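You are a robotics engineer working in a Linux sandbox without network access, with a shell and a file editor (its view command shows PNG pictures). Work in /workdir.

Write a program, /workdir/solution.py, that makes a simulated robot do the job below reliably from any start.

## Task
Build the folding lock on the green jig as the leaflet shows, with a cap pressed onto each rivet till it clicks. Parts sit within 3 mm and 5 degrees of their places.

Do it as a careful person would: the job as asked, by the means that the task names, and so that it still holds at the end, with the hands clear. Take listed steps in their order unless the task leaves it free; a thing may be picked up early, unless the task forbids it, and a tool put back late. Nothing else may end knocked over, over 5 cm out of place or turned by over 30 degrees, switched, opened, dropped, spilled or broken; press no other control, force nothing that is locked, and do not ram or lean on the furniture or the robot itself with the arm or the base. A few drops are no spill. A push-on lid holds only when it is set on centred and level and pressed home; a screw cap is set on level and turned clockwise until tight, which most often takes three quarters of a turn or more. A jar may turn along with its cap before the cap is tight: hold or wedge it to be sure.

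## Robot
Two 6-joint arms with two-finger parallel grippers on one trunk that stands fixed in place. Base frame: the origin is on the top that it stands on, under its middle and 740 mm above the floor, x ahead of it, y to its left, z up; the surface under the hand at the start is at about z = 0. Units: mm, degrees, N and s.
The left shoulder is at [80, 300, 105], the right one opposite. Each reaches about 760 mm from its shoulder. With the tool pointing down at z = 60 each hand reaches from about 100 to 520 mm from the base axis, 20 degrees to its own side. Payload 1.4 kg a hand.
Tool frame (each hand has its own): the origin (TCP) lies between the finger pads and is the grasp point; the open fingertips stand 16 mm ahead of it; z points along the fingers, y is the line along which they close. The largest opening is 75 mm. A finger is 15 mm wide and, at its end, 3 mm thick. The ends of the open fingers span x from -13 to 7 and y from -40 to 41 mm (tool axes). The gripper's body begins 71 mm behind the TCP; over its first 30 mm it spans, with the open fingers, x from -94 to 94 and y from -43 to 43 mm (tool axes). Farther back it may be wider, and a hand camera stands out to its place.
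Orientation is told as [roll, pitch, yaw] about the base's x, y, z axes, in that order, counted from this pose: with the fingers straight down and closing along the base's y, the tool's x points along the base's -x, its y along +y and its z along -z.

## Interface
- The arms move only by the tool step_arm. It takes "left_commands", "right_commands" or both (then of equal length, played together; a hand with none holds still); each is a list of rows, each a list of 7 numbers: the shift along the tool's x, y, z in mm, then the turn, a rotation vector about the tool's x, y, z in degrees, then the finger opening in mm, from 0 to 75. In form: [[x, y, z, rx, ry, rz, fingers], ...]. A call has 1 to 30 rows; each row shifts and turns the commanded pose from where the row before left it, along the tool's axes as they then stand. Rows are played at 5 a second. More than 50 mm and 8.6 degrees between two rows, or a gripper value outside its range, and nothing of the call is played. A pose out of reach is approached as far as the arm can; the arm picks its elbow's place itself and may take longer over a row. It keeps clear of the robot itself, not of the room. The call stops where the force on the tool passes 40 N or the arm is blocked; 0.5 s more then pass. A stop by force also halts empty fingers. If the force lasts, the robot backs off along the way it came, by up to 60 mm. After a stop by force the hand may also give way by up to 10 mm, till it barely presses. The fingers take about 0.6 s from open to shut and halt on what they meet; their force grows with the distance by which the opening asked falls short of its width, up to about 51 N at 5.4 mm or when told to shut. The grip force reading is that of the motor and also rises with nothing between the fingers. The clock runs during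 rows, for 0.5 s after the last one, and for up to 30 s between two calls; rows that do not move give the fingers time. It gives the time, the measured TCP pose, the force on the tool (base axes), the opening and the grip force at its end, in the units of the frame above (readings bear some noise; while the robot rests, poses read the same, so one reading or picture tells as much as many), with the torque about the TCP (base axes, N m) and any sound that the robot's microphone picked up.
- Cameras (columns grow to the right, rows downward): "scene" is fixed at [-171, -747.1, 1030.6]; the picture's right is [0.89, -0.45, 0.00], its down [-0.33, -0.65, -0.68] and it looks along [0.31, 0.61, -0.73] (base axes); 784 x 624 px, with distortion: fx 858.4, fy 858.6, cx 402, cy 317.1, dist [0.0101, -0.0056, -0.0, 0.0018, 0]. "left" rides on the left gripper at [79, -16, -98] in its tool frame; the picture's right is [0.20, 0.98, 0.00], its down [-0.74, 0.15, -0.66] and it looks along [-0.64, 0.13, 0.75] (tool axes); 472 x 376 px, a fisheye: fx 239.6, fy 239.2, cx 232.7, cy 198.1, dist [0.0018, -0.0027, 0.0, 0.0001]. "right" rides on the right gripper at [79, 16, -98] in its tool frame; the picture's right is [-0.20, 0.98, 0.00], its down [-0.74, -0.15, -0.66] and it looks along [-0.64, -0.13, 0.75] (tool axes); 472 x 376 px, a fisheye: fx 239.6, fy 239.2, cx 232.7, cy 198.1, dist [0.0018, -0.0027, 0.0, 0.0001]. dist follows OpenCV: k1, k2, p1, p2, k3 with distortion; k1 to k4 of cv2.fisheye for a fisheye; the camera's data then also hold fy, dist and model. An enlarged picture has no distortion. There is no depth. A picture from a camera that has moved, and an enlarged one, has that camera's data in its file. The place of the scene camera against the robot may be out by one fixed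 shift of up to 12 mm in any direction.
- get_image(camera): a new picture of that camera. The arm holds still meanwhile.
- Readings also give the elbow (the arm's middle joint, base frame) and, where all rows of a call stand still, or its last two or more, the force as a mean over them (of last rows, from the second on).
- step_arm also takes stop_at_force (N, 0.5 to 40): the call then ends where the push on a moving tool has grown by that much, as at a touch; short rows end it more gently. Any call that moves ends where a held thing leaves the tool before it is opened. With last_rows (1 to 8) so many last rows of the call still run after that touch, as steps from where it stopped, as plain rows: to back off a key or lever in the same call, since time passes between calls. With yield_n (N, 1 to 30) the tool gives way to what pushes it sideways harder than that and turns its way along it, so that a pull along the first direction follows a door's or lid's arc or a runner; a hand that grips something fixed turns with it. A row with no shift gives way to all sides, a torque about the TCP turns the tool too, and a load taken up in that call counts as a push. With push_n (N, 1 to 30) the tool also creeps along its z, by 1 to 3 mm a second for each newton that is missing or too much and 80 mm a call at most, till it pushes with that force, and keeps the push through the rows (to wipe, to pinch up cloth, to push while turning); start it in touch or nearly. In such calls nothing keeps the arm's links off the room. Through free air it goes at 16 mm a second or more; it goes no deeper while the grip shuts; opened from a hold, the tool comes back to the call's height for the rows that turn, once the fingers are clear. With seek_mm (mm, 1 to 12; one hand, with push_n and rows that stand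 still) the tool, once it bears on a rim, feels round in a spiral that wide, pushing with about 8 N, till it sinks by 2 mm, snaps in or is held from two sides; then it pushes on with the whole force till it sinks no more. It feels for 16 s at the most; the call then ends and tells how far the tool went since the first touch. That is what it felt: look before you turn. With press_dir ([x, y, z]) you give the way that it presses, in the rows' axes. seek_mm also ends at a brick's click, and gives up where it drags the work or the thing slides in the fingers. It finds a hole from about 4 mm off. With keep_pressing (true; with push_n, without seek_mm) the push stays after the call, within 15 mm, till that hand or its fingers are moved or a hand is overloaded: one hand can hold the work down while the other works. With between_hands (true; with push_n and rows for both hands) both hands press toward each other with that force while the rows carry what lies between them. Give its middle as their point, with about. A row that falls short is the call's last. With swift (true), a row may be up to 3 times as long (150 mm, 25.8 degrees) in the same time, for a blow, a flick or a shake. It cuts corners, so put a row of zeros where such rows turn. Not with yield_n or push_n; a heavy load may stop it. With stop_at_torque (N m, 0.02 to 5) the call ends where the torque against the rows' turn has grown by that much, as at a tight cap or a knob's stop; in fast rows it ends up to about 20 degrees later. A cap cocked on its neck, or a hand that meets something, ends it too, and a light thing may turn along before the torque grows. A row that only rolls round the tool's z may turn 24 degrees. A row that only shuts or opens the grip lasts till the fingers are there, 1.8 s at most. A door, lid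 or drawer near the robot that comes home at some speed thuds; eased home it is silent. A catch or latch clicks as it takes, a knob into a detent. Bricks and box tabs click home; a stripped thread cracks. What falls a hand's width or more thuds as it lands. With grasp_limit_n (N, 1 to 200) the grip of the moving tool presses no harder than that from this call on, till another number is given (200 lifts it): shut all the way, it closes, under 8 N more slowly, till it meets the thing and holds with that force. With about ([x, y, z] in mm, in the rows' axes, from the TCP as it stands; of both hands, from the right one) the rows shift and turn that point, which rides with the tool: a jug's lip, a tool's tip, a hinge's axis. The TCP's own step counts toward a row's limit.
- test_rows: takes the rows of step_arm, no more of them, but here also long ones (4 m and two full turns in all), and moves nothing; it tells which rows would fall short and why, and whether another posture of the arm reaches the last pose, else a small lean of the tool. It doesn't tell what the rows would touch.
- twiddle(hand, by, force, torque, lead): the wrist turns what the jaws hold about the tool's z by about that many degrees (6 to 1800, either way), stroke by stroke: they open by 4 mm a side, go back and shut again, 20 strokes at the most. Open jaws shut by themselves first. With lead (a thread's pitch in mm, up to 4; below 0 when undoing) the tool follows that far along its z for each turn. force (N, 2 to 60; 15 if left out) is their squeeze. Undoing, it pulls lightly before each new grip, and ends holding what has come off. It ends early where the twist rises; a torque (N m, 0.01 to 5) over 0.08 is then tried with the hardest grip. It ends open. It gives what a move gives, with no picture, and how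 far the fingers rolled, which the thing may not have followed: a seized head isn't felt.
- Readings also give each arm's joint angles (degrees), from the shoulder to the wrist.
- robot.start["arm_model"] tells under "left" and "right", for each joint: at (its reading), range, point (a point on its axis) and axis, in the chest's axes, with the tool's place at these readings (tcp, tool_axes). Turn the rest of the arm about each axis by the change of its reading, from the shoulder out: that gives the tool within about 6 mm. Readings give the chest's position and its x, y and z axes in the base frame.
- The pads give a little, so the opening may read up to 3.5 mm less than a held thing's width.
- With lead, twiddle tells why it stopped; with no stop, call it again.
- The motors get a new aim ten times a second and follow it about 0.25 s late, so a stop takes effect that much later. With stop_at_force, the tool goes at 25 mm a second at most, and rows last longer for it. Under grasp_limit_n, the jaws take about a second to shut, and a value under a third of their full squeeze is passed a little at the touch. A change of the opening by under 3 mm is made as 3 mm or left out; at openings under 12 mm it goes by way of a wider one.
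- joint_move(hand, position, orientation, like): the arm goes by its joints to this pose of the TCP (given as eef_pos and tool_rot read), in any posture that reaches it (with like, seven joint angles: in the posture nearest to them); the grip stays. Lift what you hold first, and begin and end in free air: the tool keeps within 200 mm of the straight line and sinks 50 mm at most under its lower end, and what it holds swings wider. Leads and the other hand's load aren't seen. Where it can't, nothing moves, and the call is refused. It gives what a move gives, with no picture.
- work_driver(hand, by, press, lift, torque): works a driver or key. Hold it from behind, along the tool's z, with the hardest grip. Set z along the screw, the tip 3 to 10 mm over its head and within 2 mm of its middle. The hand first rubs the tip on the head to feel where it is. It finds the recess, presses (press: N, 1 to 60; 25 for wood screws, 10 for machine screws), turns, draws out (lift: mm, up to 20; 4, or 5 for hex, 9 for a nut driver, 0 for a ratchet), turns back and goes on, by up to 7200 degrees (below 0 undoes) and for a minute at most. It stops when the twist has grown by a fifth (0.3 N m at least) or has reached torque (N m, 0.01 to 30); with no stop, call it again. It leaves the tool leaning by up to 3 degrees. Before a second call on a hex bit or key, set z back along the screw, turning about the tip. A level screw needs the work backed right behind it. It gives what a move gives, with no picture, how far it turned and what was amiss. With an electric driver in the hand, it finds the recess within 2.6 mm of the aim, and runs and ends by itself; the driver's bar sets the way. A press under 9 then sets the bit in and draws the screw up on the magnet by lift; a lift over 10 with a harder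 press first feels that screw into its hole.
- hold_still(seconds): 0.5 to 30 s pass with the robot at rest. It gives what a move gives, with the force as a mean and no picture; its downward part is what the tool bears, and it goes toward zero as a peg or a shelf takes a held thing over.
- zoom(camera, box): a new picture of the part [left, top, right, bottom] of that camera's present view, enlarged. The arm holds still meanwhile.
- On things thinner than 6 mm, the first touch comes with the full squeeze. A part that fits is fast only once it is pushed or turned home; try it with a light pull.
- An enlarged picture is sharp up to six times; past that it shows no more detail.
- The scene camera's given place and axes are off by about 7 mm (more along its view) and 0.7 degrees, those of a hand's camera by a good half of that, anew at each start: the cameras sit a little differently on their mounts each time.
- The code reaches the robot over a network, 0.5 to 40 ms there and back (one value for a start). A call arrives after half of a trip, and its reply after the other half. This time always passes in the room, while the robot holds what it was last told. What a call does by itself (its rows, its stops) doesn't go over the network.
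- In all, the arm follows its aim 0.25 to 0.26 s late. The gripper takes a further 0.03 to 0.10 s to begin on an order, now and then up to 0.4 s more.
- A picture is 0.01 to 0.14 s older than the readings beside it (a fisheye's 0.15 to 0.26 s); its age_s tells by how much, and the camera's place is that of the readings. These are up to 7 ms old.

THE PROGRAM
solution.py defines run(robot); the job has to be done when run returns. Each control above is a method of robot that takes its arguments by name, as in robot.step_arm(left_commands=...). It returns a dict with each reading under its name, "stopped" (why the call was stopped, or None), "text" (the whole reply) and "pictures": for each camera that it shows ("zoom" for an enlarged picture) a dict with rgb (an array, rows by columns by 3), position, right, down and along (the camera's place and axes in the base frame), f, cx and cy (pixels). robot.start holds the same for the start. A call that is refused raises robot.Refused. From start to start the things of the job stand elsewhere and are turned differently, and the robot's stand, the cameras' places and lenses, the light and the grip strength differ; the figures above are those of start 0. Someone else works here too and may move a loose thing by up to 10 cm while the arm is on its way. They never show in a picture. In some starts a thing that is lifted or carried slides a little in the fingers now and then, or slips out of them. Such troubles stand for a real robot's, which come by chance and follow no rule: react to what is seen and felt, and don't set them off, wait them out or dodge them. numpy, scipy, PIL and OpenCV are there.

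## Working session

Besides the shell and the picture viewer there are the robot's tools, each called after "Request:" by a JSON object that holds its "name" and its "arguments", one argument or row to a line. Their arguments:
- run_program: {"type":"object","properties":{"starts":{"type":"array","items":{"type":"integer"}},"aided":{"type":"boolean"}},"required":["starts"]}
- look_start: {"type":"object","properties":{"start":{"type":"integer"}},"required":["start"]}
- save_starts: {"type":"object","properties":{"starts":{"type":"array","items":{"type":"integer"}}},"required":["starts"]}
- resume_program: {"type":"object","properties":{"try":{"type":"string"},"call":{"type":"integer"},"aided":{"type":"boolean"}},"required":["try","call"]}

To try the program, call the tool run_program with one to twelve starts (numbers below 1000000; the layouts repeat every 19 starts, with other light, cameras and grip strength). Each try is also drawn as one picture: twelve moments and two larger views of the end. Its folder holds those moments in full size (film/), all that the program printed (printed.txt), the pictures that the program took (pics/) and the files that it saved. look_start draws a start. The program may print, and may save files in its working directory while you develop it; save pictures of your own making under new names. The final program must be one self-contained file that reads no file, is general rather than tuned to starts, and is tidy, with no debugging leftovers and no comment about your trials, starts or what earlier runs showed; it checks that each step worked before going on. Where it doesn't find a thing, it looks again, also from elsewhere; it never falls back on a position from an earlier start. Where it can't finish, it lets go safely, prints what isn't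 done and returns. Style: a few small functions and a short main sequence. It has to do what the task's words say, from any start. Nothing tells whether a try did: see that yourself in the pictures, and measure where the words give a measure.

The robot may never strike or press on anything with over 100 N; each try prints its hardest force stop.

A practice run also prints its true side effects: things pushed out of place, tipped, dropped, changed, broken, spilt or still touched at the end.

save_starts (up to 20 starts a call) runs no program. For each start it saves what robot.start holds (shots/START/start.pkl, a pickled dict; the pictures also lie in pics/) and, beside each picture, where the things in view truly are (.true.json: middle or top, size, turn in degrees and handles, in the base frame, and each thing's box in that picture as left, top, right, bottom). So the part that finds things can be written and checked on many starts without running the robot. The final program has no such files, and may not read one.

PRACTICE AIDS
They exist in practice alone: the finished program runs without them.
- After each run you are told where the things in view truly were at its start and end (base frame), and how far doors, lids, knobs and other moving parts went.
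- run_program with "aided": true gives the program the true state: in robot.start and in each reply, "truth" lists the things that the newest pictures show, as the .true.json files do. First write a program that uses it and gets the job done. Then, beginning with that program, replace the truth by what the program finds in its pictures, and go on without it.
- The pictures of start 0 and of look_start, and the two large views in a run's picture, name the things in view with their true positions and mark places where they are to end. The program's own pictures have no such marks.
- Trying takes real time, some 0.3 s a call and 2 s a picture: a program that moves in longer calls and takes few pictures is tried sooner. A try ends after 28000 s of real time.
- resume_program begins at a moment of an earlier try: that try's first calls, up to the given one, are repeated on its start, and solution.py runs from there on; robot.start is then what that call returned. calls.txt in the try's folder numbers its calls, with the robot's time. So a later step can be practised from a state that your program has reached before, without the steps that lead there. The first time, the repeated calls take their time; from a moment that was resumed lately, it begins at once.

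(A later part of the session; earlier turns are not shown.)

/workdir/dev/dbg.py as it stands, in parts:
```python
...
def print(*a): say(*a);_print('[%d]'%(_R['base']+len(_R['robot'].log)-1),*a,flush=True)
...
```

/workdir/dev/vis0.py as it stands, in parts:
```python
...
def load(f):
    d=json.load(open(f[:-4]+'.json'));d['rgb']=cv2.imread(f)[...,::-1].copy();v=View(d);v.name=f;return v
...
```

```bash
cd /workdir && sed -n 44,200p src/p6_bench.py; sed -n 1,8p src/p7_scan.py; cat dev/dbg.py dev/l.sh
```

```text
    return (heights[cell_of(placed)] - placed[..., 2]).max(-1)


class Bench:
    """The arms, and what is known of the top in front of them."""

    def __init__(self, robot):
        self.robot, self.arms = robot, [Arm(robot, "right"), Arm(robot, "left")]
        self.random, self.failures = np.random.default_rng(0), 0
        self.jig, self.boards = None, []
        self.built, self.loose = [], []  # parts on the jig, in its frame, and parts elsewhere
        self.tall = TRUNK

    @property
    def area(self):
        return WORK_AREA & (self.tall == 0)

    @property
    def assembly(self):
        return JIG + [part.piece for part in self.built]

    @property
    def slabs(self):
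        return self.boards + moved(self.jig, JIG[7:8])

    @property
    def holder(self):
        return next((arm for arm in self.arms if arm.load), None)

    @property
    def open_slots(self):
        return [slot for slot in SLOTS if slot not in self.built]

    def whim(self, *size):
        """Random costs that grow with each failure, so that other ways get tried."""
        return self.failures * self.random.exponential(3, size)

    def pieces(self, without=None):
        jig = moved(self.jig, self.assembly) if self.jig is not None else []
        return self.boards + jig + [part.piece for part in self.loose if part is not without]

    def levels(self):
        """The height of whatever a loose part would lie on."""
        return np.maximum(stacked(0, self.boards), BOARD * (stacked(0, self.slabs[-1:]) > 0))

    def heights(self, without=None):
        return stacked(self.tall, self.pieces(without))


def park(bench, arm):
    if not arm.parked:
        arm.follow(clear_way(bench, arm, PARKED[arm.hand]))
        arm.parked = True


def travel(bench, arm, tool):
    """Takes an arm through free air, with the other one out of the way and as high as it needs to be."""
    park(bench, next(other for other in bench.arms if other is not arm))
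    arm.parked = False
    arm.arrive(clear_way(bench, arm, tool))


def clear_way(bench, arm, tool):
    heights, points = widened(bench.heights(), 10), hand_points(max(arm.grip, arm.opening))
    if arm.load:
        points = np.vstack([points, arm.load.corners[::5]])
    ends = np.array([arm.aim, arm.motors_for(tool)])

    def way(share):
        return np.vstack([ends + share * (EASY_JOINTS - ends) * [0, 1, 1, 1, 1, 0], ends[1:]])

    def risk(share):
        tools = arm.tool_at(np.linspace(*way(share)[:2], 40))
        return np.maximum(0, overlap(heights, tools, points) + 25).mean() + 2 * share

    return way(min((0, 0.15, 0.3, 0.5, 0.75, 1), key=risk))


def vantages(bench, arm, count=4000):
    """Joint angles, drawn at random, at which the hand is well clear of everything."""
    low, high = [120, -260, 85, -180, -32, -22], [480, 260, 150, 180, 32, 22]
    x, y, *rest = bench.random.uniform(low, high, (4 * count, 6)).T
    tools = pointing(x, y * 1.5 + SHOULDER[arm.hand][1] / 2, *rest)
    q = arm.motors_for(tools)
    keep = (joint_room(arm.hand, q) > 8) & (norm(tools[:, :2, 3] - SHOULDER[arm.hand][:2], axis=1) > 190) & (abs(q[:, 0]) < 85)
    q, tools = q[keep][:count], tools[keep][:count]
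    return q[overlap(np.maximum(widened(bench.heights(), 30), CLEAR), tools, hand_points(75)[::3]) < -25]


def sight(arm, q, points):
    """For each set of joint angles: the distance along the top from the camera to each point, infinite if it is hidden."""
    lens, tools = View(arm.lens, arm.camera, [*fingers(75, 9), (PALM, shift(-40))]), arm.tool_at(q)
    back, eyes = inv(tools), (tools @ lens.pose)[:, :2, 3]
    return np.array([np.where(lens.sees(carry(back, point[None])[:, 0], border=30), norm(eyes - point[:2], axis=1), np.inf)
                     for point in points]).T


def ring_vantages(bench, arm, count=10):
    """Widely differing joint angles from which most rings are in view."""
    q = vantages(bench, arm)
    rings = (sight(arm, q, carry(bench.jig, PINS[:6])) < 270).sum(1)
    q = q[rings >= min(4, np.sort(rings)[-10 * count])]
    chosen = [np.median(q, 0)]
    for _ in range(count):
        chosen.append(q[norm((q[:, None] - chosen) / [20, 20, 30, 30, 25, 60], axis=-1).min(1).argmax()])
    return sorted(chosen[1:], key=lambda q: q[5])


def look_from(bench, arm, tool):
    arm.grip = 75.0
    travel(bench, arm, tool)
    return arm.look()


def overview(bench):
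    """Pictures of the whole top, never twice from quite the same places."""
    places = [(330, 300, 0), (380, 310, 50), (290, 320, 90), (300, 300, -85), (290, 140, 35), (260, 130, -40), (230, 60, -110)]
    views = []
    for arm, side in zip(bench.arms, (-1, 1)):
        for x, y, yaw in places + bench.random.uniform(-1, 1, (len(places), 3)) * [8, 15, 6]:
            views.append(look_from(bench, arm, pointing(x, side * y, 140, side * yaw, -4)))
    return views


def gauge(bench):
    """Finds the jig and learns each arm's errors from views of its rings; gives those views."""
    views = overview(bench)
    for arm in bench.arms:
        own = [view for view in views if view.arm is arm]
        gauge_mount(arm, own)
        gauge_tint(arm, own)
    sightings = [(view, ray) for view in views for ray in rings_in(view.arm.locate(view))]
    if len(sightings) < 8:
        raise Trouble("the jig was not found")
    jig = place_jig(sightings)
    for reach in (35, 15):
        jig, _ = gauge_arms(sightings, jig, reach)
    bench.jig = right_way_round(jig, views)
    far_end = carry(bench.jig, JIG[7][0].corners)[:, 0].max()
    unknown = np.maximum(2 * (PLAN[..., 0] - far_end), norm(PLAN - bench.jig[:2, 3], axis=-1) - 300)
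    bench.tall = np.maximum(TRUNK, unknown)
    for arm in bench.arms[::-1]:
        for q in ring_vantages(bench, arm):
            views.append(look_from(bench, arm, arm.tool_at(q)))
            sightings += [(views[-1], ray) for ray in rings_in(views[-1])]
    for reach in (35, 15, 7):
        jig, misses = gauge_arms(sightings, jig, reach)
    if np.median(misses) > 0.4:
        raise Trouble("the views of the jig do not agree")
    bench.jig = right_way_round(jig, views)
    return views


# ---------------------------------------------------------------- mapping the top

TRAY = [(slab(299, 189, 0.3, 8, 5), np.eye(4))]
LEAFLET = [(Shape([at_height(outline(0, 297, 210, 1, 1), 0)], spacing=5), shift(z=4.5) @ turn(Y, -60.5))]
RAILS = 17.0  # the level of the links on their rack
FLAT = [5, 5, 0.3, 0.1, 0.1, 3]  # the spread of a pose on a known level


import os as _os, time as _time
_K={k.name:k for k in (RIVET,CAP,LINK,HEAD)};_R={'n':0,'base':0,'t0':_time.time()}
def calls(b): return _R['base']+len(b.robot.log)-1
_print=print
def say(*a):
    with open('dbg.txt','a') as f: _print('[%d]'%(_R['base']+len(_R['robot'].log)-1),*a,file=f)
def print(*a): say(*a);_print('[%d]'%(_R['base']+len(_R['robot'].log)-1),*a,flush=True)
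def save_state(b,what):
    s=dict(arms=[{k:getattr(a,k) for k in('errors','tint','lens','lag','aim','trail','grip','parked','mount','clicked','askew')}|{'load':a.load and (a.load.kind.name,a.load.pose)} for a in b.arms],
      jig=b.jig,failures=b.failures,boards=[p for _,p in b.boards],built=[SLOTS.index(x) for x in b.built],loose=[(p.kind.name,p.pose) for p in b.loose],tall=b.tall.astype(np.float16),random=b.random)
    if _os.path.exists('states.pkl') or True:
        _R.setdefault('states',{})[calls(b)]=_pickle.dumps({**s,'tall':None,'arms':[{**a,'lens':None} for a in s['arms']]})
        _pickle.dump((_R['states'],s['tall'],[a['lens'] for a in s['arms']]),open('states.pkl','wb'))
def load_state(robot,run,call):
    states,tall,lenses=_pickle.load(open(f'/workdir/runs/{run}/states.pkl','rb'));s=_pickle.loads(states[call])
    robot.start=dict(robot.start,pictures={'right':lenses[0],'left':lenses[1]});b=Bench(robot)
    for a,d,l in zip(b.arms,s['arms'],lenses):
        a.__dict__.update(d);a.lens=l;a.load=d['load'] and Part(_K[d['load'][0]],d['load'][1])
    b.jig,b.tall,b.random=s['jig'],np.where(tall==165,0,tall).astype(np.float32),s['random'];b.boards=[(TRAY[0][0],p) for p in s['boards']]
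    b.built=[SLOTS[i] for i in s['built']];b.loose=[Part(_K[k],p) for k,p in s['loose']];_R['base']=call
    return b
def _shot(name,view,items,text=''):
    im=view.rgb[...,::-1].astype(np.float32);im=np.clip(im*min(3,230/np.percentile(im,99)),0,255).astype(np.uint8).copy()
    for (pieces,pose,around),col in zip(items,[(0,255,255),(255,0,255),(255,255,0)]):
        e=Edges(view,pieces,pose,around)
        for u in view.project(carry(pose,e.points[e.sharp])): cv2.circle(im,tuple(int(x) for x in np.rint(u*8)),6,col,-1,cv2.LINE_AA,3)
    n=_R['base']+len(_R['robot'].log)-1;cv2.putText(im,'%d %s %s'%(n,name,text),(4,16),0,.55,(255,255,255),2)
    _os.makedirs('dbg',exist_ok=True);cv2.imwrite('dbg/%04d_%s.jpg'%(n,name),im)
def _ypr(t): return np.array([heading(-t[:3,0]),np.degrees(np.arcsin(t[2,0])),np.degrees(np.arcsin(t[2,1]))]).round()
_find=find
def find(views,pieces,poses,*a,**k):
    f=_find(views,pieces,poses,*a,**k);_R['last']=(views,pieces,f,a[3] if len(a)>3 else k.get('around',()));return f
_track=track
def track(views,pieces,*a,**k):
    f=_track(views,pieces,*a,**k);_R['last']=(views,pieces,f,a[3] if len(a)>3 else ());return f
_recognise=recognise
def recognise(bench,views,kind,place,reach):
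    f=_recognise(bench,views,kind,place,reach);_R['rec']=(views,f);return f
_examine=examine
def examine(bench,arm,part):
    before=part.pose
    try: _examine(bench,arm,part)
    finally:
        v,f=_R['rec'];say('  examine %.2f'%f.match,step_between(before,f.pose));_shot('exam',v[0],[(part.kind.pieces,f.pose,())],'%.2f'%f.match)
_measure_hold=measure_hold
def measure_hold(arm,views):
    before=arm.load.pose;r=_measure_hold(arm,views);v,p,f,_=_R['last']
    say('  hold %.2f w%.1f'%(f.match,arm.opening),step_between(before,f.pose)@base_axes(before).T);_shot('hold',v[-1],[(p,f.pose,())],'%.2f'%f.match);return r
_sight_jig=sight_jig
def sight_jig(bench,arm,views,jig):
    try: return _sight_jig(bench,arm,views,jig)
    finally:
        v,p,f,around=_R['last'];_R['jig']=f.pose;say('  jig %.2f %.0f'%(f.match,f.length),'at tool',carry(f.pose@inv(jig),arm.tool[:3,3])-arm.tool[:3,3],step_between(jig,f.pose)[3:])
        _shot('jigw',v[0],[(p,f.pose,around)],'%.2f'%f.match);_shot('jigz',v[-1],[(p,f.pose,around)])
_pick=pick
def pick(bench,arm,part,tool):
    save_state(bench,'pick');say('pick',arm.hand,part.kind.name,part.middle,'tilt %.0f'%angle_between(part.pose[:3,2],np.array([0,0,1])),'ypr',_ypr(tool));_pick(bench,arm,part,tool)
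_set_down=set_down
def set_down(bench,arm,tool,place):
    save_state(bench,'down');say('down',arm.hand,place[:3,3],'tilt %.0f'%angle_between(place[:3,2],np.array([0,0,1])),'ypr',_ypr(tool));_set_down(bench,arm,tool,place)
_build_in=build_in
def build_in(bench,arm,slot,tool):
    save_state(bench,'build');_R['slot']=slot.name;say('BUILD',arm.hand,slot.name,'ypr',_ypr(tool),'t=%.0f real %.0f'%(arm.reply['t'],_time.time()-_R['t0']));_build_in(bench,arm,slot,tool)
_approach=Arm.approach
def approach(self,tool,tol):
    n=len(self.robot.log);_approach(self,tool,tol);say('  approach x%d'%(len(self.robot.log)-n),step_between(tool,self.tool)@base_axes(tool).T)
Arm.approach=approach
_push=push
def push(arm,tool,force):
    g=_push(arm,tool,force);t=arm.reply['text']
    say('  push %d: gap %.1f'%(force,g),(arm.tool-tool)[:2,3],arm.reply[arm.hand+'_contact_force'],arm.reply.get('heard',''),'w%.1f'%arm.opening);return g
_sits=sits
def sits(bench,arm,slot,jig):
    ok=_sits(bench,arm,slot,jig);v,p,f,around=_R['last'];d=step_between(_R['jig']@slot.pose,f.pose)
    say('  seat',slot.name,'OK' if ok else 'BAD','%.2f %.0f'%(f.match,f.length),d);_shot('seat',v[-1],[(p,f.pose,around)],'%.2f %s'%(f.match,ok));return ok
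_descend=Arm.descend
def descend(self,tool):
    n=len(self.robot.log);_descend(self,tool);say('  descend x%d'%(len(self.robot.log)-n),(self.tool-tool)[:3,3])
Arm.descend=descend
_fingertips=press_with_fingertips
def press_with_fingertips(*a): say('  fingertips');_fingertips(*a)
_admit=admit
def admit(bench,fits,margin=0):
    n=len(bench.loose);_admit(bench,fits,margin)
    for p in bench.loose[n:]: say('  admit',p.kind.name,p.middle,'tilt %.0f'%angle_between(p.pose[:3,2],np.array([0,0,1])),'%.2f'%[f for k,f in fits if f.pose is p.pose][0].match)
def verdict(robot):
    T={}
    for c in('scene',):
        t=robot.get_image(camera=c).get('truth')
        if not t: return
    J=[x for x in t if 'jig' in x['name']][0];W=shift(*J['centre'][:2])@turn(Z,J['yaw']);bad=[]
    for s in SLOTS[6:]:
        c=carry(W,s.middle+(s.pose[:3,0]*16.4 if s.kind is HEAD else 0));key={'rivet':'steel','cap':'cap','link':'black','lock head':'head'}[s.kind.name]
        m=min([x for x in t if key in x['name']],key=lambda x:norm(x['centre']-c),default=None)
        if m is None or norm(m['centre']-c)>3.2 or m['tilt']>4 or (s.kind is LINK and abs((m['yaw']-heading((W@s.pose)[:3,0])+45)%90-45)>4): bad.append((s.name,m and (np.round(m['centre']-c).tolist(),m['tilt'])))
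    print('VERDICT','ok' if not bad else bad[:4],len(bad))
_scan=scan
def scan(bench):
    save_state(bench,'scan');_scan(bench);say('scan missing',[missing(bench,k) for k in _K.values()],'real %.0f'%(_time.time()-_R['t0']))
_inspect=inspect
def inspect(bench):
    f=_inspect(bench);say('inspect',len(bench.built),'faulty',[s.name for s in f]);return f
_follow=follow_jig
def follow_jig(bench,views):
    j=bench.jig;_follow(bench,views)
    if bench.jig is not j: print('jig moved',step_between(j,bench.jig))
_run,_Bench,_survey,_build=run,Bench,survey,build
_travel=travel
def travel(bench,arm,tool):
    rng=_R.setdefault('rng',np.random.default_rng(int(abs(sum(bench.robot.start['left_eef_pos'])*1000))+SEED))
    if arm.load and _R.get('drops',0)<DROPS and rng.random()<(.16 if arm.load.kind is LINK else .12 if arm.load.kind is HEAD else .05):
        _R['drops']=_R.get('drops',0)+1
        park(bench,next(o for o in bench.arms if o is not arm));arm.parked=False;aims=[arm.aim]
        for q in clear_way(bench,arm,tool): aims+=arm.ramp(aims[-1],q,35)
        arm.play(aims[1:1+max(1,int(len(aims)*rng.uniform(.3,1.05)))]);print('INJECT',arm.load.kind.name,arm.tool[:3,3].round(),'built',len(bench.built))
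        with suppress(Trouble): arm.set_grip(arm.load.kind.opening+4)
        raise Trouble('injected')
    _travel(bench,arm,tool)
_put_aside=put_aside
def put_aside(bench,parts):
    if parts: say('put aside',[(p.kind.name,p.middle.round()) for p in parts])
    return _put_aside(bench,parts)
class Enough(Exception): pass
_fill=fill
def fill(bench,slot):
    if len(bench.built)>=UNTIL: raise Enough
    _fill(bench,slot)
def build(bench):
    with suppress(Enough): _build(bench,MISHAPS)
def run(robot):
    global Bench,survey
    robot=_R['robot']=Log(robot)
    try:
        if RESUME:
            b=load_state(robot,*RESUME);Bench=lambda r:b;survey=lambda b:True
        _run(robot)
        print('t %.0f real %.0f'%(robot.log[-1][2].get('t',0) or robot.log[-2][2].get('t',0),_time.time()-_R['t0']));verdict(robot)
    finally: robot.save()
#!/bin/bash
# l.sh run from to [exclude]
awk -v a=$2 -v b=$3 '{n=substr($1,2)+0} n>=a&&n<=b' /workdir/runs/$1/dbg.txt | grep -v "${4:-approach\|descend\|jig \|admit}" | sed 's/  */ /g' | cut -c1-110
```

```bash
cd /workdir && ls runs | tail -12; dev/l.sh 026_start77 690 1400 "approach\|descend\|jig \|seat" | head -120
```

```text
023_start74
023_start75
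024_start74
025_start71
026_start76
026_start77
026_start78
026_start79
026_start80
026_start81
026_start82
026_start83
[690] admit lock head [ 461.08 -340.35 22.16] tilt 0 0.70
[690] admit link [288.89 381.35 21.01] tilt 2 0.58
[690] admit link [336.26 381.13 21.63] tilt 1 0.58
[690] admit link [240.8 46.96 4.62] tilt 4 0.51
[712] inspect 9 faulty []
[726] admit cap [ 336.24 -261.34 14.16] tilt 1 0.91
[726] admit cap [ 225.1 -347.37 13.99] tilt 1 0.90
[726] admit cap [ 361.22 -157.23 5.47] tilt 1 0.87
[726] admit cap [ 487.81 -192.74 14.63] tilt 2 0.85
[726] admit cap [ 244.15 -132.68 5.63] tilt 179 0.70
[726] admit cap [ 176.94 -387.24 7.8 ] tilt 91 0.44
[726] scan missing [0, 0, 0, 0] real 1320
[726] pick left link [288.89 381.35 21.01] tilt 2 ypr [-91. 7. 1.]
[728] examine 0.62 [ 0.32 -0.61 -0.79 0.17 2.61 -0.08]
[735] hold 0.76 w23.4 [-0.36 0.12 -1.98 -0.15 2.17 -0.24]
[735] BUILD left link 2 ypr [-19. 7. -0.] t=1276 real 1332
[738] hold 0.72 w23.4 [ 0.05 -0.08 -0.27 0.01 0.44 -0.07]
[742] hold 0.74 w23.4 [-0.02 0.04 1.26 0.01 -1.25 -0.08]
[744] push 3: gap -0.3 [-0.2 -0.07] [0.7, -1.9, 1.4] w23.4
[749] pick left link [336.26 381.13 21.63] tilt 1 ypr [-92. -5. 1.]
[751] examine 0.69 [-0.52 -0.11 1.16 -0.19 -0.45 0.16]
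[758] hold 0.72 w23.4 [ 0. 0.19 0.78 -0.23 -0.55 0.23]
[758] BUILD left link 4 ypr [-19. -6. -0.] t=1303 real 1364
[761] hold 0.65 w23.4 [-0.32 -0. 2.44 0.07 -0.51 -0.09]
[767] hold 0.67 w23.4 [-0. -0.02 -0.09 0.01 -0.19 -0.02]
[769] push 3: gap -0.1 [-0.56 1.12] [1.2, -2.4, 2.7] w23.4
[774] Trouble: there is no link within reach
[821] admit lock head [ 460.88 -340.03 24.52] tilt 1 0.64
[821] admit link [238.18 47.59 2.92] tilt 3 0.63
[848] inspect 11 faulty []
[862] admit cap [ 360.61 -157.95 5.28] tilt 1 0.92
[862] admit cap [ 337.62 -261.77 14.18] tilt 1 0.91
[862] admit cap [ 488.22 -194.3 14.74] tilt 1 0.88
[862] admit cap [ 226.31 -347.9 14.01] tilt 1 0.88
[862] admit cap [ 242.61 -132.54 2.82] tilt 179 0.64
[862] admit cap [ 178.38 -387.69 8.86] tilt 88 0.49
[862] scan missing [0, 0, 0, 0] real 1540
[862] pick right link [238.18 47.59 2.92] tilt 3 ypr [90. -0. -3.]
[865] examine 0.91 [-2.56 0.74 2.26 1.97 0.64 -0.29]
[872] Trouble: the link is not between the fingers
[922] admit lock head [ 461.84 -341.29 22.39] tilt 1 0.64
[922] admit link [237.78 47.38 2.43] tilt 2 0.55
[948] inspect 11 faulty []
[963] admit cap [ 336.94 -261.41 14.43] tilt 1 0.92
[963] admit cap [ 361.6 -157.58 5.24] tilt 1 0.87
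[963] admit cap [ 487.53 -193.27 14.98] tilt 1 0.83
[963] admit cap [ 226.18 -347.2 15.15] tilt 1 0.80
[963] admit cap [ 178.35 -389.64 8.96] tilt 88 0.48
[1014] scan missing [0, 1, 0, 0] real 1834
[1014] pick right link [237.78 47.38 2.43] tilt 2 ypr [ 90. -12. -2.]
[1016] examine 0.94 [-0.67 0.66 1.64 0.81 -0.36 0.04]
[1024] Trouble: the link is not between the fingers
[1070] admit lock head [ 460.93 -340.61 23.3 ] tilt 1 0.66
[1070] admit link [235.04 47.92 1.35] tilt 2 0.69
[1096] inspect 11 faulty []
[1111] admit cap [ 335.86 -260.97 14.52] tilt 1 0.86
[1111] admit cap [ 487.67 -193.64 14.37] tilt 2 0.84
[1111] admit cap [ 361.19 -156.54 5.32] tilt 1 0.83
[1111] admit cap [ 224.78 -346.72 14.65] tilt 1 0.79
[1111] admit cap [ 243.67 -132.73 5.89] tilt 180 0.69
[1111] admit cap [ 176.57 -387.1 8.64] tilt 88 0.54
[1111] scan missing [0, 0, 0, 0] real 1998
[1111] pick right link [235.04 47.92 1.35] tilt 2 ypr [91. 0. -2.]
[1114] examine 0.90 [-2.31 0.48 1.64 0.25 -0.1 0.18]
[1123] hold 0.82 w23.0 [-0.97 -0.54 -0.76 0.2 -0.4 -1.11]
[1123] BUILD right link 6 ypr [160. 0. 0.] t=1946 real 2010
[1124] INJECT link [248. 44. 82.] built 11
[1125] Trouble: injected
[1126] Trouble: the link is not between the fingers
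[1177] admit lock head [ 461.18 -341.36 18.32] tilt 2 0.69
[1177] admit link [243.83 -8.04 5.86] tilt 16 0.56
[1203] inspect 11 faulty []
[1217] admit cap [ 335.79 -263.14 14.88] tilt 0 0.96
[1217] admit cap [ 360.47 -159.19 5.55] tilt 1 0.90
[1217] admit cap [ 224.66 -349.26 15.15] tilt 1 0.83
[1217] admit cap [ 488.29 -193.84 14.8 ] tilt 1 0.78
[1217] admit cap [ 243.37 -134.62 5.94] tilt 180 0.71
[1217] admit cap [ 178.23 -389.01 8.93] tilt 88 0.50
[1217] scan missing [0, 0, 0, 0] real 2167
[1217] Trouble: there is no link within reach
[1268] admit lock head [ 460.86 -340.78 23.07] tilt 1 0.58
[1268] admit link [243.02 -7.76 4.54] tilt 2 0.54
[1294] inspect 11 faulty []
[1308] admit cap [ 336.84 -261.32 14.01] tilt 1 0.89
[1308] admit cap [ 225.66 -347.54 13.51] tilt 1 0.88
[1308] admit cap [ 361.43 -156.48 5.58] tilt 1 0.86
[1308] admit cap [ 487.14 -192.81 14.91] tilt 1 0.79
[1308] admit cap [ 244.88 -131.19 5.95] tilt 179 0.51
[1308] admit cap [ 177.62 -387.17 7.77] tilt 91 0.39
[1308] scan missing [0, 0, 0, 0] real 2302
[1308] Trouble: there is no link within reach
[1353] admit lock head [ 461.53 -340.62 23.72] tilt 2 0.64
[1353] admit link [242.54 -8.16 3.78] tilt 3 0.46
[1379] inspect 11 faulty []
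[1394] admit cap [ 335.23 -260.46 14.35] tilt 0 0.93
[1394] admit cap [ 224.74 -346.38 15.37] tilt 1 0.88
[1394] admit cap [ 485.44 -192.61 14.49] tilt 1 0.85
[1394] admit cap [ 359.79 -156.51 5.33] tilt 1 0.84
[1394] admit cap [ 242.64 -132.26 5.94] tilt 180 0.74
[1394] admit cap [ 175.45 -387.55 9.23] tilt 90 0.43
[1394] scan missing [0, 0, 0, 0] real 2433
[1394] Trouble: there is no link within reach
```

```bash
cd /workdir && dev/l.sh 026_start80 560 1000 "approach\|descend\|jig \|seat" | head -100; tail -20 runs/026_start80/printed.txt; cat dev/p5.py dev/p8.py dev/lib.py
```

```text
[560] push 3: gap 0.1 [0.3 0.26] [2.6, -3.3, 4.6] w22.9
[565] pick left link [452.71 330.52 20.69] tilt 2 ypr [89. -0. 2.]
[567] examine 0.73 [-2.21 0.86 -1.92 -0.42 -1.49 -0.38]
[576] hold 0.78 w23.3 [-0.65 0.43 -2.05 -0.05 1.63 -0.04]
[576] down left [190. -20. 0.] tilt 0 ypr [-90. -0. -0.]
[578] hold 0.80 w23.3 [ 0.01 -0.04 -0.18 -0.01 0.18 0.02]
[582] pick right link [190. -20. 3.5] tilt 0 ypr [90. 6. 0.]
[585] examine 0.84 [ 1.78 0.59 0.75 0.37 -1.43 -0.72]
[593] hold 0.82 w23.3 [-0.63 0.31 1.3 0.01 -0.55 -0.17]
[593] BUILD right link 6 ypr [-20. 5. 0.] t=947 real 1029
[596] hold 0.76 w23.3 [ 0.06 -0.47 2.12 0.03 -2. -0.38]
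[602] hold 0.79 w23.3 [-0.01 0.01 -0.08 -0.02 0.07 0.03]
[604] push 3: gap -0.4 [ 0.26 -0.55] [0.9, 0.4, 1.6] w23.3
[609] pick right lock head [ 483.29 -318.66 22.35] tilt 8 ypr [ 15. -10. 1.]
[611] examine 0.68 [ 0.22 -2.54 0.66 -3.15 -1.2 0.52]
[618] hold 0.51 w40.0 [ 0.09 0.42 1.22 -0.19 0.41 0.03]
[618] down right [160. 10. 0.] tilt 0 ypr [120. -20. -0.]
[620] hold 0.55 w39.6 [-0.75 0.15 1.65 0.13 -2.17 -0.65]
[624] pick left lock head [160. 10. 15.3] tilt 0 ypr [-60. -0. 0.]
[627] examine 0.76 [-1.5 0.21 -0.3 -0.45 -0.49 -0.54]
[636] Trouble: stopped in row 5 (left hand): the held thing left the tool; the commanded pose is now the measu
[637] Trouble: the lock head is not between the fingers
[686] admit lock head [136.48 7.54 14.13] tilt 1 0.72
[714] inspect 12 faulty []
[727] admit cap [ 264.99 -229.34 14.43] tilt 1 0.90
[727] admit cap [ 221.08 -224.63 14.26] tilt 0 0.88
[727] admit cap [ 436.28 -262.29 14.39] tilt 1 0.81
[727] admit cap [ 214.23 -342.56 14.75] tilt 1 0.74
[727] admit cap [ 180.16 -222.97 14.58] tilt 1 0.72
[727] admit cap [ 369.4 -379.04 15.11] tilt 1 0.69
[727] scan missing [0, 0, 0, 0] real 1209
[727] pick left lock head [136.48 7.54 14.13] tilt 1 ypr [-101. -24. 1.]
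[729] examine 0.61 [ 0.21 1.96 0.59 0.25 -0.61 0.01]
[735] hold 0.46 w39.6 [ 0.08 0.27 -0.94 -0.1 0.5 0.06]
[735] BUILD left lock head ypr [-91. -24. -0.] t=1166 real 1220
[736] INJECT lock head [295. 110. 95.] built 12
[737] Trouble: injected
[738] Trouble: the lock head is not between the fingers
[786] admit lock head [300.83 112.55 34.52] tilt 8 0.76
[810] inspect 12 faulty []
[824] admit cap [ 220.36 -223.59 14.44] tilt 1 0.88
[824] admit cap [ 179.32 -221.88 14.26] tilt 0 0.85
[824] admit cap [ 213.38 -341.51 14.12] tilt 1 0.82
[824] admit cap [ 264.26 -228.38 14.5 ] tilt 0 0.82
[824] admit cap [ 369.96 -379.53 14.39] tilt 1 0.78
[824] admit cap [ 437. -263.06 14.5 ] tilt 0 0.66
[824] scan missing [0, 0, 0, 0] real 1359
[824] put aside [('lock head', array([301., 113., 35.]))]
[824] pick right lock head [300.83 112.55 34.52] tilt 8 ypr [ 89. -17. -2.]
[827] examine 0.65 [1.06 0.18 0.32 0.3 0.25 0.03]
[836] hold 0.44 w39.6 [-0.91 0.53 0.26 -0.12 -0.3 -0.64]
[836] down right [ 220. -460. 0.] tilt 0 ypr [ -1. -24. 0.]
[838] Trouble: stopped in row 6 (right hand): the held thing left the tool; the commanded pose is now the meas
[839] Trouble: the lock head is not between the fingers
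[880] admit lock head [352.44 51.1 48.77] tilt 5 0.75
[898] inspect 12 faulty []
[911] admit cap [ 263.39 -229.8 14.67] tilt 0 0.92
[911] admit cap [ 435.33 -263.35 14.7 ] tilt 0 0.86
[911] admit cap [ 219.47 -225.05 14.92] tilt 1 0.84
[911] admit cap [ 178.47 -223.41 15.2 ] tilt 1 0.80
[911] admit cap [ 212.49 -343.01 15.23] tilt 1 0.79
[911] admit cap [ 368.46 -380.17 15.16] tilt 1 0.79
[911] scan missing [0, 0, 0, 0] real 1516
[911] put aside [('lock head', array([352., 51., 49.]))]
[911] pick right lock head [352.44 51.1 48.77] tilt 5 ypr [ 84. -17. -1.]
[914] examine 0.72 [ 1.04 -1.13 2.54 -0.6 0.15 0.11]
[924] hold 0.55 w39.6 [-0.59 0.38 0.85 -0.02 -0.7 0.21]
[924] down right [ 150. -450. 0.] tilt 0 ypr [-120. -11. -0.]
[925] INJECT lock head [ 269. -416. 104.] built 12
[926] Trouble: injected
[927] Trouble: the lock head is not between the fingers
[954] inspect 12 faulty []
[957] Not done: lock head, cap 1, cap 2, cap 3, cap 4, cap 5, cap 6
[957] t 1539 real 1600
[958] VERDICT [('lock head', ([-119.0, -616.0, -12.0], 5)), ('cap 1', ([-98.0, -313.0, -23.0], 0)), ('cap 2', 
[189] INJECT rivet [365.   1.  85.] built 2
[190] Trouble: injected
[191] Trouble: the rivet is not between the fingers
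[636] Trouble: stopped in row 5 (left hand): the held thing left the tool; the commanded pose is now the measured one
[637] Trouble: the lock head is not between the fingers
[736] INJECT lock head [295. 110.  95.] built 12
[737] Trouble: injected
[738] Trouble: the lock head is not between the fingers
[838] Trouble: stopped in row 6 (right hand): the held thing left the tool; the commanded pose is now the measured one
[839] Trouble: the lock head is not between the fingers
[925] INJECT lock head [ 269. -416.  104.] built 12
[926] Trouble: injected
[927] Trouble: the lock head is not between the fingers
[957] Not done: lock head, cap 1, cap 2, cap 3, cap 4, cap 5, cap 6
[957] t 1539 real 1600
[958] VERDICT [('lock head', ([-119.0, -616.0, -12.0], 5)), ('cap 1', ([-98.0, -313.0, -23.0], 0)), ('cap 2', ([22.0, -273.0, -23.0], 0)), ('cap 3', ([-98.0, -233.0, -23.0], 0))] 7
exec(open('dev/lib.py').read())
def ypr(t): return np.array([heading(-t[:3,0]),np.degrees(np.arcsin(t[2,0])),np.degrees(np.arcsin(t[2,1]))]).round()
def simulate(b,slot,noise=None):
    t0=time.time();plan=Plan(b,slot.kind,slot);parts=[p for p in b.loose if p.kind is slot.kind];s=f'{slot.name} [{len(plan.places)} {time.time()-t0:.1f}s]'
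    for _ in range(10):
        if arm:=b.holder:
            try: tool,place=plan.releasing(arm)
            except Trouble as e: arm.load=None;return s+' TROUBLE'
            kind=arm.load.kind;arm.load=None
            if place is None: b.built.append(slot);return s+f' B{ypr(tool)[:2]}'
            s+=f' down{place[:2,3].round()}{ypr(tool)[:2]}';b.loose.append(Part(kind,place));parts=b.loose[-1:]
        else:
            cost,arm,tool,part=min(((*plan.picking(p),p) for p in parts),key=lambda o:o[0],default=[np.inf]*4)
            if np.isinf(cost): return s+' NONE'
            b.loose.remove(part);h=inv(tool)@part.pose
            if noise: m=shift(*part.kind.middle);h=h@m@shift(*noise.normal(0,1,3))@inv(m);h=shift(*carry(h,part.kind.middle))@turn(Y,noise.normal(0,2 if part.kind.round else .7))@shift(*-carry(h,part.kind.middle))@h
            arm.load=Part(part.kind,h);s+=f' | {arm.hand[0]} {cost:.1f} {part.middle[:2].round()}{ypr(tool)[:2]}'
    b.holder and setattr(b.holder,'load',None)
    return s+' LOOP'
if __name__=='__main__':
    np.set_printoptions(formatter={'float':lambda v:'%d'%v})
    for a in sys.argv[1:]:
        run,call=a.split(':');b,_=at(run,int(call),0);print(a)
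        for slot in b.open_slots: print('  ',simulate(b,slot,np.random.default_rng(1)),flush=True)
__name__='x';exec(open('dev/p5.py').read())
def why(run,call,xy,kind=RIVET):
    b,vs=at(run,call,call+3);part=min([p for p in b.loose if p.kind is kind],key=lambda p:norm(p.middle[:2]-xy))
    v=[v for v in vs if v.zoomed and v.i>call]
    if v:
        f=recognise(b,v[-1:],kind,shift(*part.middle[:2]),12);part.pose=f.pose
    print(run,part.middle,'axis',heading(part.pose[:3,2]),'boards',[(p[:2,3],heading(p[:3,0])) for _,p in b.boards])
    plan=Plan(b,kind,b.open_slots[0]);H=b.heights(part);pts=hand_points(kind.opening)
    for arm,held in zip(b.arms,plan.held):
        rows=[]
        for gi,g in enumerate(kind.grasps):
            for si,s in enumerate(kind.spins):
                t=part.pose@s@g
                if t[2,2]>-.5: continue
                q=arm.motors_for(t);room=min(joint_room(arm.hand,arm.motors_for(shift(z=z)@t)) for z in(0,HOVER))
                if room<-3: continue
                ov=[FROM_SHOULDER[cell_of(carry(t,pts))].min(),overlap(widened(stacked(0,b.pieces(part)),2),t[None],pts)[0]+1.3]
                rows.append((max(0,3.5-room)+max(0,ov[1]-3.5)+max(0,80-ov[0])/8+max(0,angle_between(t[:3,2],np.array([0,0,-1]))-46)/3+5*np.isinf(held[gi]),gi,ypr(t),room,ov,held[gi],q))
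        for r in sorted(rows,key=lambda r:r[0])[:9]: print(arm.hand,'%.1f g%d'%r[:2],r[2],'room %.1f'%r[3],np.array(r[4]),'held %.1f'%r[5],r[6].round())
    return b,part,plan
if len(sys.argv)>1: why(sys.argv[1],int(sys.argv[2]),np.array(sys.argv[3:5],float))
import sys,os,json,glob,pickle,time
import numpy as np
np.set_printoptions(precision=2,suppress=True,linewidth=190)
for _f in sorted(glob.glob('/workdir/src/p*.py')): exec(compile(open(_f).read(),_f,'exec'))
def loadpic(f):
    d=json.load(open(f[:-4]+'.json'));d['rgb']=cv2.imread(f)[...,::-1].copy();return d
def picpose(p):
    T=shift(*p['position']);U,_,V=np.linalg.svd(np.array([p['right'],p['down'],p['along']]).T);T[:3,:3]=U@V;return T
def picfiles(run,log):
    fs=sorted([f for f in glob.glob(run+'/pics/*.png') if not os.path.basename(f).startswith('000')],key=lambda f:int(os.path.basename(f).split('_')[0]))
    idx=[i for i,l in enumerate(log) if l[0] in('get_image','zoom')]
    return dict(zip(idx,fs))
def overlay(view,items,k=2,gain=None,text=''):
    im=view.rgb[...,::-1].astype(np.float32);g=gain or min(3,230/np.percentile(im,99));im=cv2.resize(np.clip(im*g,0,255).astype(np.uint8),None,fx=k,fy=k,interpolation=cv2.INTER_CUBIC)
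    for (pieces,pose,around),col in zip(items,[(0,255,255),(255,0,255),(255,255,0),(0,0,255)]*9):
        e=Edges(view,pieces,pose,around)
        for u in view.project(carry(pose,e.points[e.sharp])): cv2.circle(im,tuple(int(x) for x in np.rint(((u+.5)*k-.5)*8)),5 if k>1 else 4,col,-1,cv2.LINE_AA,3)
    for i,t in enumerate(text.split('\n')): cv2.putText(im,t,(4,14+14*i),0,.45,(255,255,255),1)
    return im
def sheet(ims,out,cols=3,scale=1):
    h=max(i.shape[0] for i in ims);w=max(i.shape[1] for i in ims);M=np.zeros((-(-len(ims)//cols)*h,cols*w,3),np.uint8)
    for n,i in enumerate(ims): r,c=divmod(n,cols);M[r*h:r*h+i.shape[0],c*w:c*w+i.shape[1]]=i
    cv2.imwrite(out,M if scale==1 else cv2.resize(M,None,fx=scale,fy=scale,interpolation=cv2.INTER_AREA))
I4=np.eye(4)
class Replay:
    """plays a logged run back, ignoring the arguments"""
    class Refused(Exception): pass
    def __init__(s,run):
        s.log=pickle.load(open(run+'/log.pkl','rb'));s.files=picfiles(run,s.log);s.i=0;s.run=run
        s.start=dict(s.log[0][2]);s.start['pictures']={c:dict(p,rgb=cv2.imread(f'{run}/pics/000_{c}.png')[...,::-1].copy()) for c,p in s.start['pictures'].items()}
    def reply(s,i):
        r=dict(s.log[i][2])
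        if i in s.files: r['pictures']={c:dict(p,rgb=cv2.imread(s.files[i])[...,::-1].copy()) for c,p in r['pictures'].items()}
        return r
    def __getattr__(s,n):
        def f(**k):
            s.i+=1;assert s.log[s.i][0]==n,(s.i,n,s.log[s.i][0]);return s.reply(s.i)
        return f
def rundir(st,first=12):
    return [d for d in sorted(glob.glob(f'/workdir/runs/*_start{st}')) if int(os.path.basename(d)[:3])>=first][0]
def logged_views(run):
    r=Replay(run);arms={h:Arm(r,h) for h in('right','left')};views=[]
    for i,(n,k,rep,tag) in enumerate(r.log[1:],1):
        if n=='step_arm':
            for h in arms:
                if h+'_commands' in k: arms[h].take(rep)
        if n=='get_image': views.append(arms[k['camera']].view(r.reply(i)['pictures'][k['camera']]))
    return r,arms,views
TRUTH=pickle.load(open('/workdir/dev/truth.pkl','rb'))
def truth(st,name=''): return [t for t in TRUTH[st%19] if name in t['name']]
def calibrated(st,first=14):
    r,arms,views=logged_views(rundir(st,first));cal,jig=pickle.load(open(f'/workdir/tmp/cal{st}.pkl','rb'))
    for h,a in arms.items(): a.mount,a.errors=cal[h]
    for v in views: v.arm.locate(v)
    for a in arms.values(): gauge_tint(a,[v for v in views[:14] if v.arm is a])
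    b=Bench(r);b.arms=[arms['right'],arms['left']];b.jig=jig
    T=truth(st,'jig')[0];b.W=jig@inv(shift(*T['centre'][:2])@turn(Z,T['yaw']))
    return b,views
def show_plan(m):
    m=np.nan_to_num(m,nan=0);g=m[...,2];im=np.exp(np.dstack([m[...,1]+g,g,m[...,0]+g]))
    return np.clip(im*220/np.percentile(im,99),0,255).astype(np.uint8)[::-1,::-1].copy()
def plan_px(p,k=1):
    c=(np.asarray(p)[...,:2]-PLAN[0,0])/CELL;return np.stack([(PLAN.shape[1]-1-c[...,1]+.5)*k-.5,(PLAN.shape[0]-1-c[...,0]+.5)*k-.5],-1)
import resource
def rss(): return resource.getrusage(resource.RUSAGE_SELF).ru_maxrss//1024
def loaded(run):
    """bench and all views (with .tag, .i) of a run that saved cal.pkl"""
    r=Replay(run);arms={h:Arm(r,h) for h in('right','left')};views=[];cal,jig=pickle.load(open(run+'/cal.pkl','rb'))
    for h,a in arms.items(): a.mount,a.errors=cal[h]
    for i,(n,k,rep,tag) in enumerate(r.log[1:],1):
        if n=='step_arm':
            for h in arms:
                if h+'_commands' in k: arms[h].take(rep)
        if n in('get_image','zoom'):
            v=arms[k['camera']].view(r.reply(i)['pictures'][k['camera'] if n=='get_image' else 'zoom']);v.tag,v.i=tag,i;views.append(v)
    for a in arms.values(): gauge_tint(a,[v for v in views[:14] if v.arm is a])
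    b=Bench(r);b.arms=[arms['right'],arms['left']];b.jig=jig;st=int(run.rstrip('/').split('start')[1])
    T=truth(st,'jig')[0];b.W=jig@inv(shift(*T['centre'][:2])@turn(Z,T['yaw']))
    return b,views
_K={k.name:k for k in (RIVET,CAP,LINK,HEAD)}
def at(run,first,last):
    """bench at the last saved state <= first, and the views of the calls first..last"""
    run='/workdir/runs/'+run;r=Replay(run);states,tall,lenses=pickle.load(open(run+'/states.pkl','rb'))
    s=pickle.loads(states[max([c for c in states if c<=first] or [min(states)])]);b=Bench(r)
    for a,d in zip(b.arms,s['arms']): a.errors,a.tint,a.mount=d['errors'],d['tint'],d['mount'];a.load=d['load'] and Part(_K[d['load'][0]],d['load'][1])
    b.jig,b.tall,b.random=s['jig'],np.where(tall==165,0,tall).astype(np.float32),s['random'];b.boards=[(TRAY[0][0],p) for p in s['boards']]
    b.built=[SLOTS[i] for i in s['built']];b.loose=[Part(_K[k],p) for k,p in s['loose']];arms={a.hand:a for a in b.arms};views=[]
    for i,(n,k,rep,tag) in enumerate(r.log[1:last+1],1):
        if n=='step_arm':
            for h in arms:
                if h+'_commands' in k: arms[h].take(rep)
        if n in('get_image','zoom') and i>=first and k['camera']!='scene':
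            v=arms[k['camera']].view(r.reply(i)['pictures'][k['camera'] if n=='get_image' else 'zoom']);v.i,v.zoomed,v.truth=i,n=='zoom',rep.get('truth');views.append(v)
    T=truth(int(run.split('start')[1]),'jig')[0];b.W=b.jig@inv(shift(*T['centre'][:2])@turn(Z,T['yaw']))
    return b,views
```

```bash
cd /workdir && cat dev/m2.py dev/tr.py; dev/l.sh 026_start77 862 873 "xxx"; dev/l.sh 026_start77 1014 1025 "xxx";  dev/l.sh 026_start77 1111 1124 "xxx"; python3 - <<'E'
import pickle
log=pickle.load(open('runs/026_start77/log.pkl','rb'))
for i in list(range(865,874))+list(range(1016,1026))+list(range(1114,1124)):
    n,k,r,t=log[i]
    print(i,n,r.get('right_eef_pos'),r.get('right_opening'),r.get('right_contact_force'),r.get('stopped'))
E
python3 dev/m2.py 480 026_start77:865,1016,1114:exam
```

```text
import sys,glob,cv2,numpy as np
# m2.py size run:call:pattern ...
S=int(sys.argv[1]);fs=[]
for a in sys.argv[2:]:
    run,calls,pat=a.split(':')
    for c in calls.split(','): fs+=sorted(glob.glob(f'/workdir/runs/{run}/dbg/{int(c):04d}_{pat}*.jpg'))
cols=1520//S;ims=[cv2.imread(f) for f in fs];ims=[cv2.resize(i,None,fx=S/max(i.shape),fy=S/max(i.shape),interpolation=cv2.INTER_AREA) for i in ims]
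h=max(i.shape[0] for i in ims);M=np.zeros((-(-len(ims)//cols)*h,cols*S,3),np.uint8)
for n,i in enumerate(ims): r,c=divmod(n,cols);M[r*h:r*h+i.shape[0],c*S:c*S+i.shape[1]]=i
cv2.imwrite('/workdir/tmp/o.png',M);print(len(fs))
import pickle,sys
run=sys.argv[1];log=pickle.load(open(f'runs/{run}/log.pkl','rb'));key=sys.argv[2]
for i in map(int,sys.argv[3:]):
    n,k,r,_=log[i];print(i,n,r.get('left_opening'),r.get('right_opening'),r.get('heard'))
    for t in r.get('truth') or []:
        if key in t['name']: print('    ',t['name'],t['centre'],t['yaw'],t['tilt'])
[862] admit cap [ 360.61 -157.95 5.28] tilt 1 0.92
[862] admit cap [ 337.62 -261.77 14.18] tilt 1 0.91
[862] admit cap [ 488.22 -194.3 14.74] tilt 1 0.88
[862] admit cap [ 226.31 -347.9 14.01] tilt 1 0.88
[862] admit cap [ 242.61 -132.54 2.82] tilt 179 0.64
[862] admit cap [ 178.38 -387.69 8.86] tilt 88 0.49
[862] scan missing [0, 0, 0, 0] real 1540
[862] pick right link [238.18 47.59 2.92] tilt 3 ypr [90. -0. -3.]
[865] examine 0.91 [-2.56 0.74 2.26 1.97 0.64 -0.29]
[868] approach x3 [-0.68 0.52 0.16 0.13 -0.14 0.11]
[871] descend x3 [-0.57 -0.11 6.93]
[872] Trouble: the link is not between the fingers
[1014] scan missing [0, 1, 0, 0] real 1834
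[1014] pick right link [237.78 47.38 2.43] tilt 2 ypr [ 90. -12. -2.]
[1016] examine 0.94 [-0.67 0.66 1.64 0.81 -0.36 0.04]
[1020] approach x4 [-0.69 1.14 2.23 0.1 -0.24 0.11]
[1023] descend x3 [-0.24 0.3 7.35]
[1024] Trouble: the link is not between the fingers
[1111] admit cap [ 335.86 -260.97 14.52] tilt 1 0.86
[1111] admit cap [ 487.67 -193.64 14.37] tilt 2 0.84
[1111] admit cap [ 361.19 -156.54 5.32] tilt 1 0.83
[1111] admit cap [ 224.78 -346.72 14.65] tilt 1 0.79
[1111] admit cap [ 243.67 -132.73 5.89] tilt 180 0.69
[1111] admit cap [ 176.57 -387.1 8.64] tilt 88 0.54
[1111] scan missing [0, 0, 0, 0] real 1998
[1111] pick right link [235.04 47.92 1.35] tilt 2 ypr [91. 0. -2.]
[1114] examine 0.90 [-2.31 0.48 1.64 0.25 -0.1 0.18]
[1118] approach x4 [ 0.21 -0.19 0.35 0.12 -0.01 0.06]
[1120] descend x2 [-0.4 0.69 0.26]
[1123] hold 0.82 w23.0 [-0.97 -0.54 -0.76 0.2 -0.4 -1.11]
[1123] BUILD right link 6 ypr [160. 0. 0.] t=1946 real 2010
[1124] INJECT link [248. 44. 82.] built 11
865 zoom None None None None
866 step_arm [229.8, 107.6, 30.8] 34.9 [0.6, 3.7, 0.3] None
867 step_arm [230.9, 109.2, 36.6] 34.9 [-0.2, -0.6, -1.3] None
868 step_arm [231.7, 110.1, 36.7] 34.9 [0.4, 2.1, 0.8] None
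869 step_arm [232.4, 109.7, 36.0] 34.9 [1.8, 3.7, 4.5] None
870 step_arm [232.2, 109.6, 35.8] 34.9 [1.1, 1.8, 3.9] None
871 step_arm [232.0, 109.5, 35.6] 34.9 [0.2, -1.6, 3.9] None
872 step_arm [231.8, 108.5, 29.8] 0.0 [-0.1, 0.9, 2.4] None
873 step_arm [232.3, 108.6, 30.3] 11.9 [0.1, -1.8, 0.9] None
1016 zoom None None None None
1017 step_arm [232.4, 109.9, 40.7] 34.9 [1.1, 0.4, 1.6] None
1018 step_arm [232.1, 110.0, 40.4] 34.9 [1.7, 1.9, 3.4] None
1019 step_arm [232.1, 109.8, 40.2] 34.9 [0.4, -0.1, 2.1] None
1020 step_arm [233.2, 109.7, 40.4] 34.9 [0.7, 2.6, 3.0] None
1021 step_arm [233.7, 109.0, 39.7] 34.9 [0.2, 1.4, 6.7] None
1022 step_arm [233.4, 109.1, 39.6] 34.9 [-1.1, 0.2, 6.4] None
1023 step_arm [233.2, 109.1, 39.4] 34.9 [-0.5, 0.7, 7.4] None
1024 step_arm [234.5, 108.8, 33.6] 0.0 [-0.2, -1.2, 3.4] None
1025 step_arm [236.0, 109.7, 33.9] 11.9 [-0.5, 0.0, 4.2] None
1114 zoom None None None None
1115 step_arm [229.0, 108.3, 31.5] 34.9 [1.1, 4.2, 0.5] None
1116 step_arm [228.8, 109.2, 34.2] 34.9 [4.0, 8.2, 1.0] None
1117 step_arm [228.8, 109.1, 33.8] 34.9 [-0.7, 1.3, -0.4] None
1118 step_arm [228.2, 109.9, 34.4] 34.9 [-0.1, -2.2, -0.4] None
1119 step_arm [228.2, 111.2, 31.3] 34.9 [-0.6, 0.8, 0.9] None
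1120 step_arm [227.5, 110.9, 27.8] 34.9 [0.8, 1.0, 1.5] None
1121 step_arm [228.0, 110.8, 27.8] 23.0 [0.2, -1.2, 1.4] None
1122 step_arm [229.3, 111.5, 70.7] 23.0 [-1.1, -2.6, -2.5] None
1123 zoom None None None None
3
```

View /workdir/tmp/o.png

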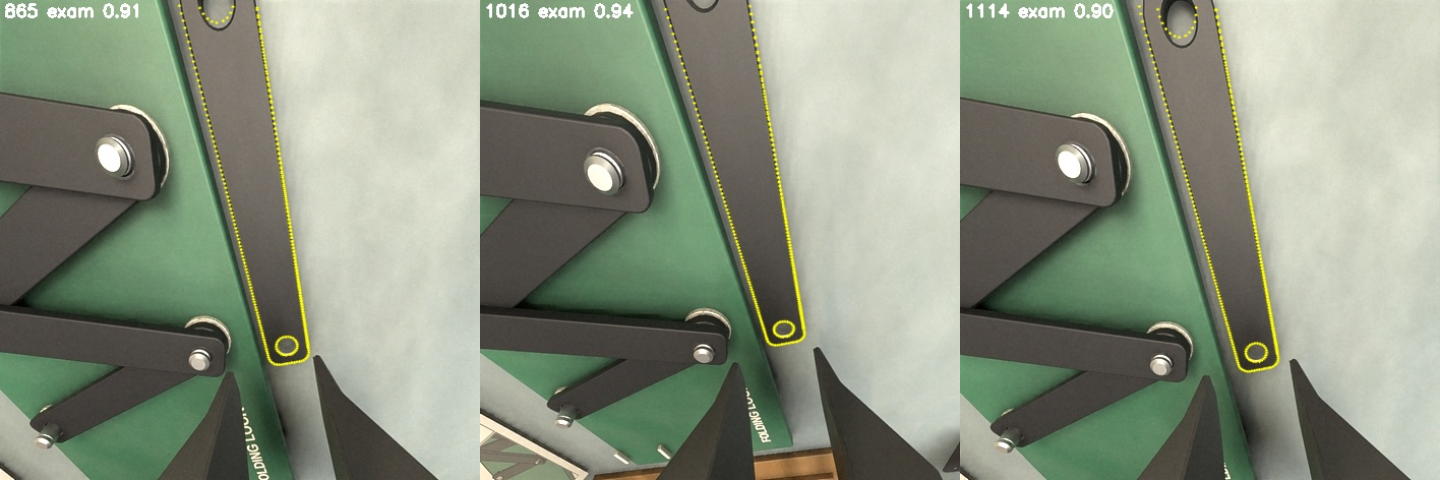

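```bash
cd /workdir && python3 dev/tr.py 026_start77 black 865 1016 1114 1178 1395| grep -v "3[0-9][0-9]\.[0-9], 3[0-9][0-9]" | cut -c1-100; python3 dev/tr.py 026_start77 jig 865; dev/l.sh 026_start77 400 690 "approach\|descend\|jig \|seat\|admit\|push\|hold" | tail -20
```

```text
865 zoom None None None
     black link [254.0, 51.0, 4.0] -90.0 180
     black link [355.0, 77.0, 29.0] -19.0 0
     black link [355.0, -2.0, 29.0] -18.0 0
     black link [355.0, 117.0, 22.0] -162.0 0
     black link [355.0, -43.0, 22.0] -161.0 0
     black link [355.0, 37.0, 22.0] -162.0 0
1016 zoom None None None
     black link [254.0, 51.0, 4.0] -90.0 180
     black link [355.0, 77.0, 29.0] -19.0 0
     black link [355.0, -2.0, 29.0] -18.0 0
     black link [355.0, 117.0, 22.0] -162.0 0
     black link [355.0, -43.0, 22.0] -161.0 0
     black link [355.0, 37.0, 22.0] -162.0 0
1114 zoom None None None
     black link [252.0, 52.0, 4.0] -88.0 180
     black link [355.0, 77.0, 29.0] -19.0 0
     black link [355.0, -2.0, 29.0] -18.0 0
     black link [355.0, 117.0, 22.0] -162.0 0
     black link [355.0, -43.0, 22.0] -161.0 0
     black link [355.0, 37.0, 22.0] -162.0 0
1178 step_arm 74.9 74.9 None
     black link [259.0, -4.0, 10.0] -90.0 144
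     black link [355.0, 77.0, 29.0] -19.0 0
     black link [355.0, -2.0, 29.0] -18.0 0
     black link [355.0, 117.0, 22.0] -162.0 0
     black link [355.0, -43.0, 22.0] -161.0 0
     black link [355.0, 37.0, 22.0] -162.0 0
1395 step_arm 74.9 74.9 None
     black link [259.0, -4.0, 10.0] -90.0 144
     black link [355.0, 77.0, 29.0] -19.0 0
     black link [355.0, -2.0, 29.0] -18.0 0
     black link [355.0, 117.0, 22.0] -162.0 0
     black link [355.0, -43.0, 22.0] -161.0 0
     black link [355.0, 37.0, 22.0] -162.0 0
865 zoom None None None
     green link jig [355.0, 65.0, 19.0] -90.0 0
[480] scan missing [0, 0, 0, 0] real 939
[480] put aside [('link', array([371., 186., 20.]))]
[480] pick right link [370.61 186.29 20.37] tilt 2 ypr [ 42. -32. -0.]
[483] examine 0.71 [ 0.76 -0.07 1.11 -0.38 0.4 0.17]
[490] down right [190. -40. 0.] tilt 0 ypr [120. -30. 1.]
[491] INJECT link [274. 47. 88.] built 7
[492] Trouble: injected
[493] Trouble: the link is not between the fingers
[557] inspect 7 faulty []
[571] scan missing [0, 0, 0, 0] real 1086
[571] pick left link [481.59 381.07 22.63] tilt 0 ypr [89. 6. 0.]
[573] examine 0.68 [-0.29 0.99 -2.44 0.9 -1.85 -0.29]
[581] BUILD left link 3 ypr [18. 5. -0.] t=1022 real 1097
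[595] pick left link [433.72 381.24 21.53] tilt 0 ypr [-91. 12. -0.]
[597] examine 0.81 [-0.42 0.17 1.01 -0.13 -1. 0.13]
[603] BUILD left link 5 ypr [-162. 11. -0.] t=1050 real 1125
[625] pick left link [336.8 381.56 19.73] tilt 1 ypr [-90. 0. 1.]
[627] examine 0.74 [-0.75 -0.51 3.1 0.21 -1.31 -0.19]
[633] Trouble: stopped in row 5 (left hand): the held thing left the tool; the commanded pose is now the measu
[634] Trouble: the link is not between the fingers
```

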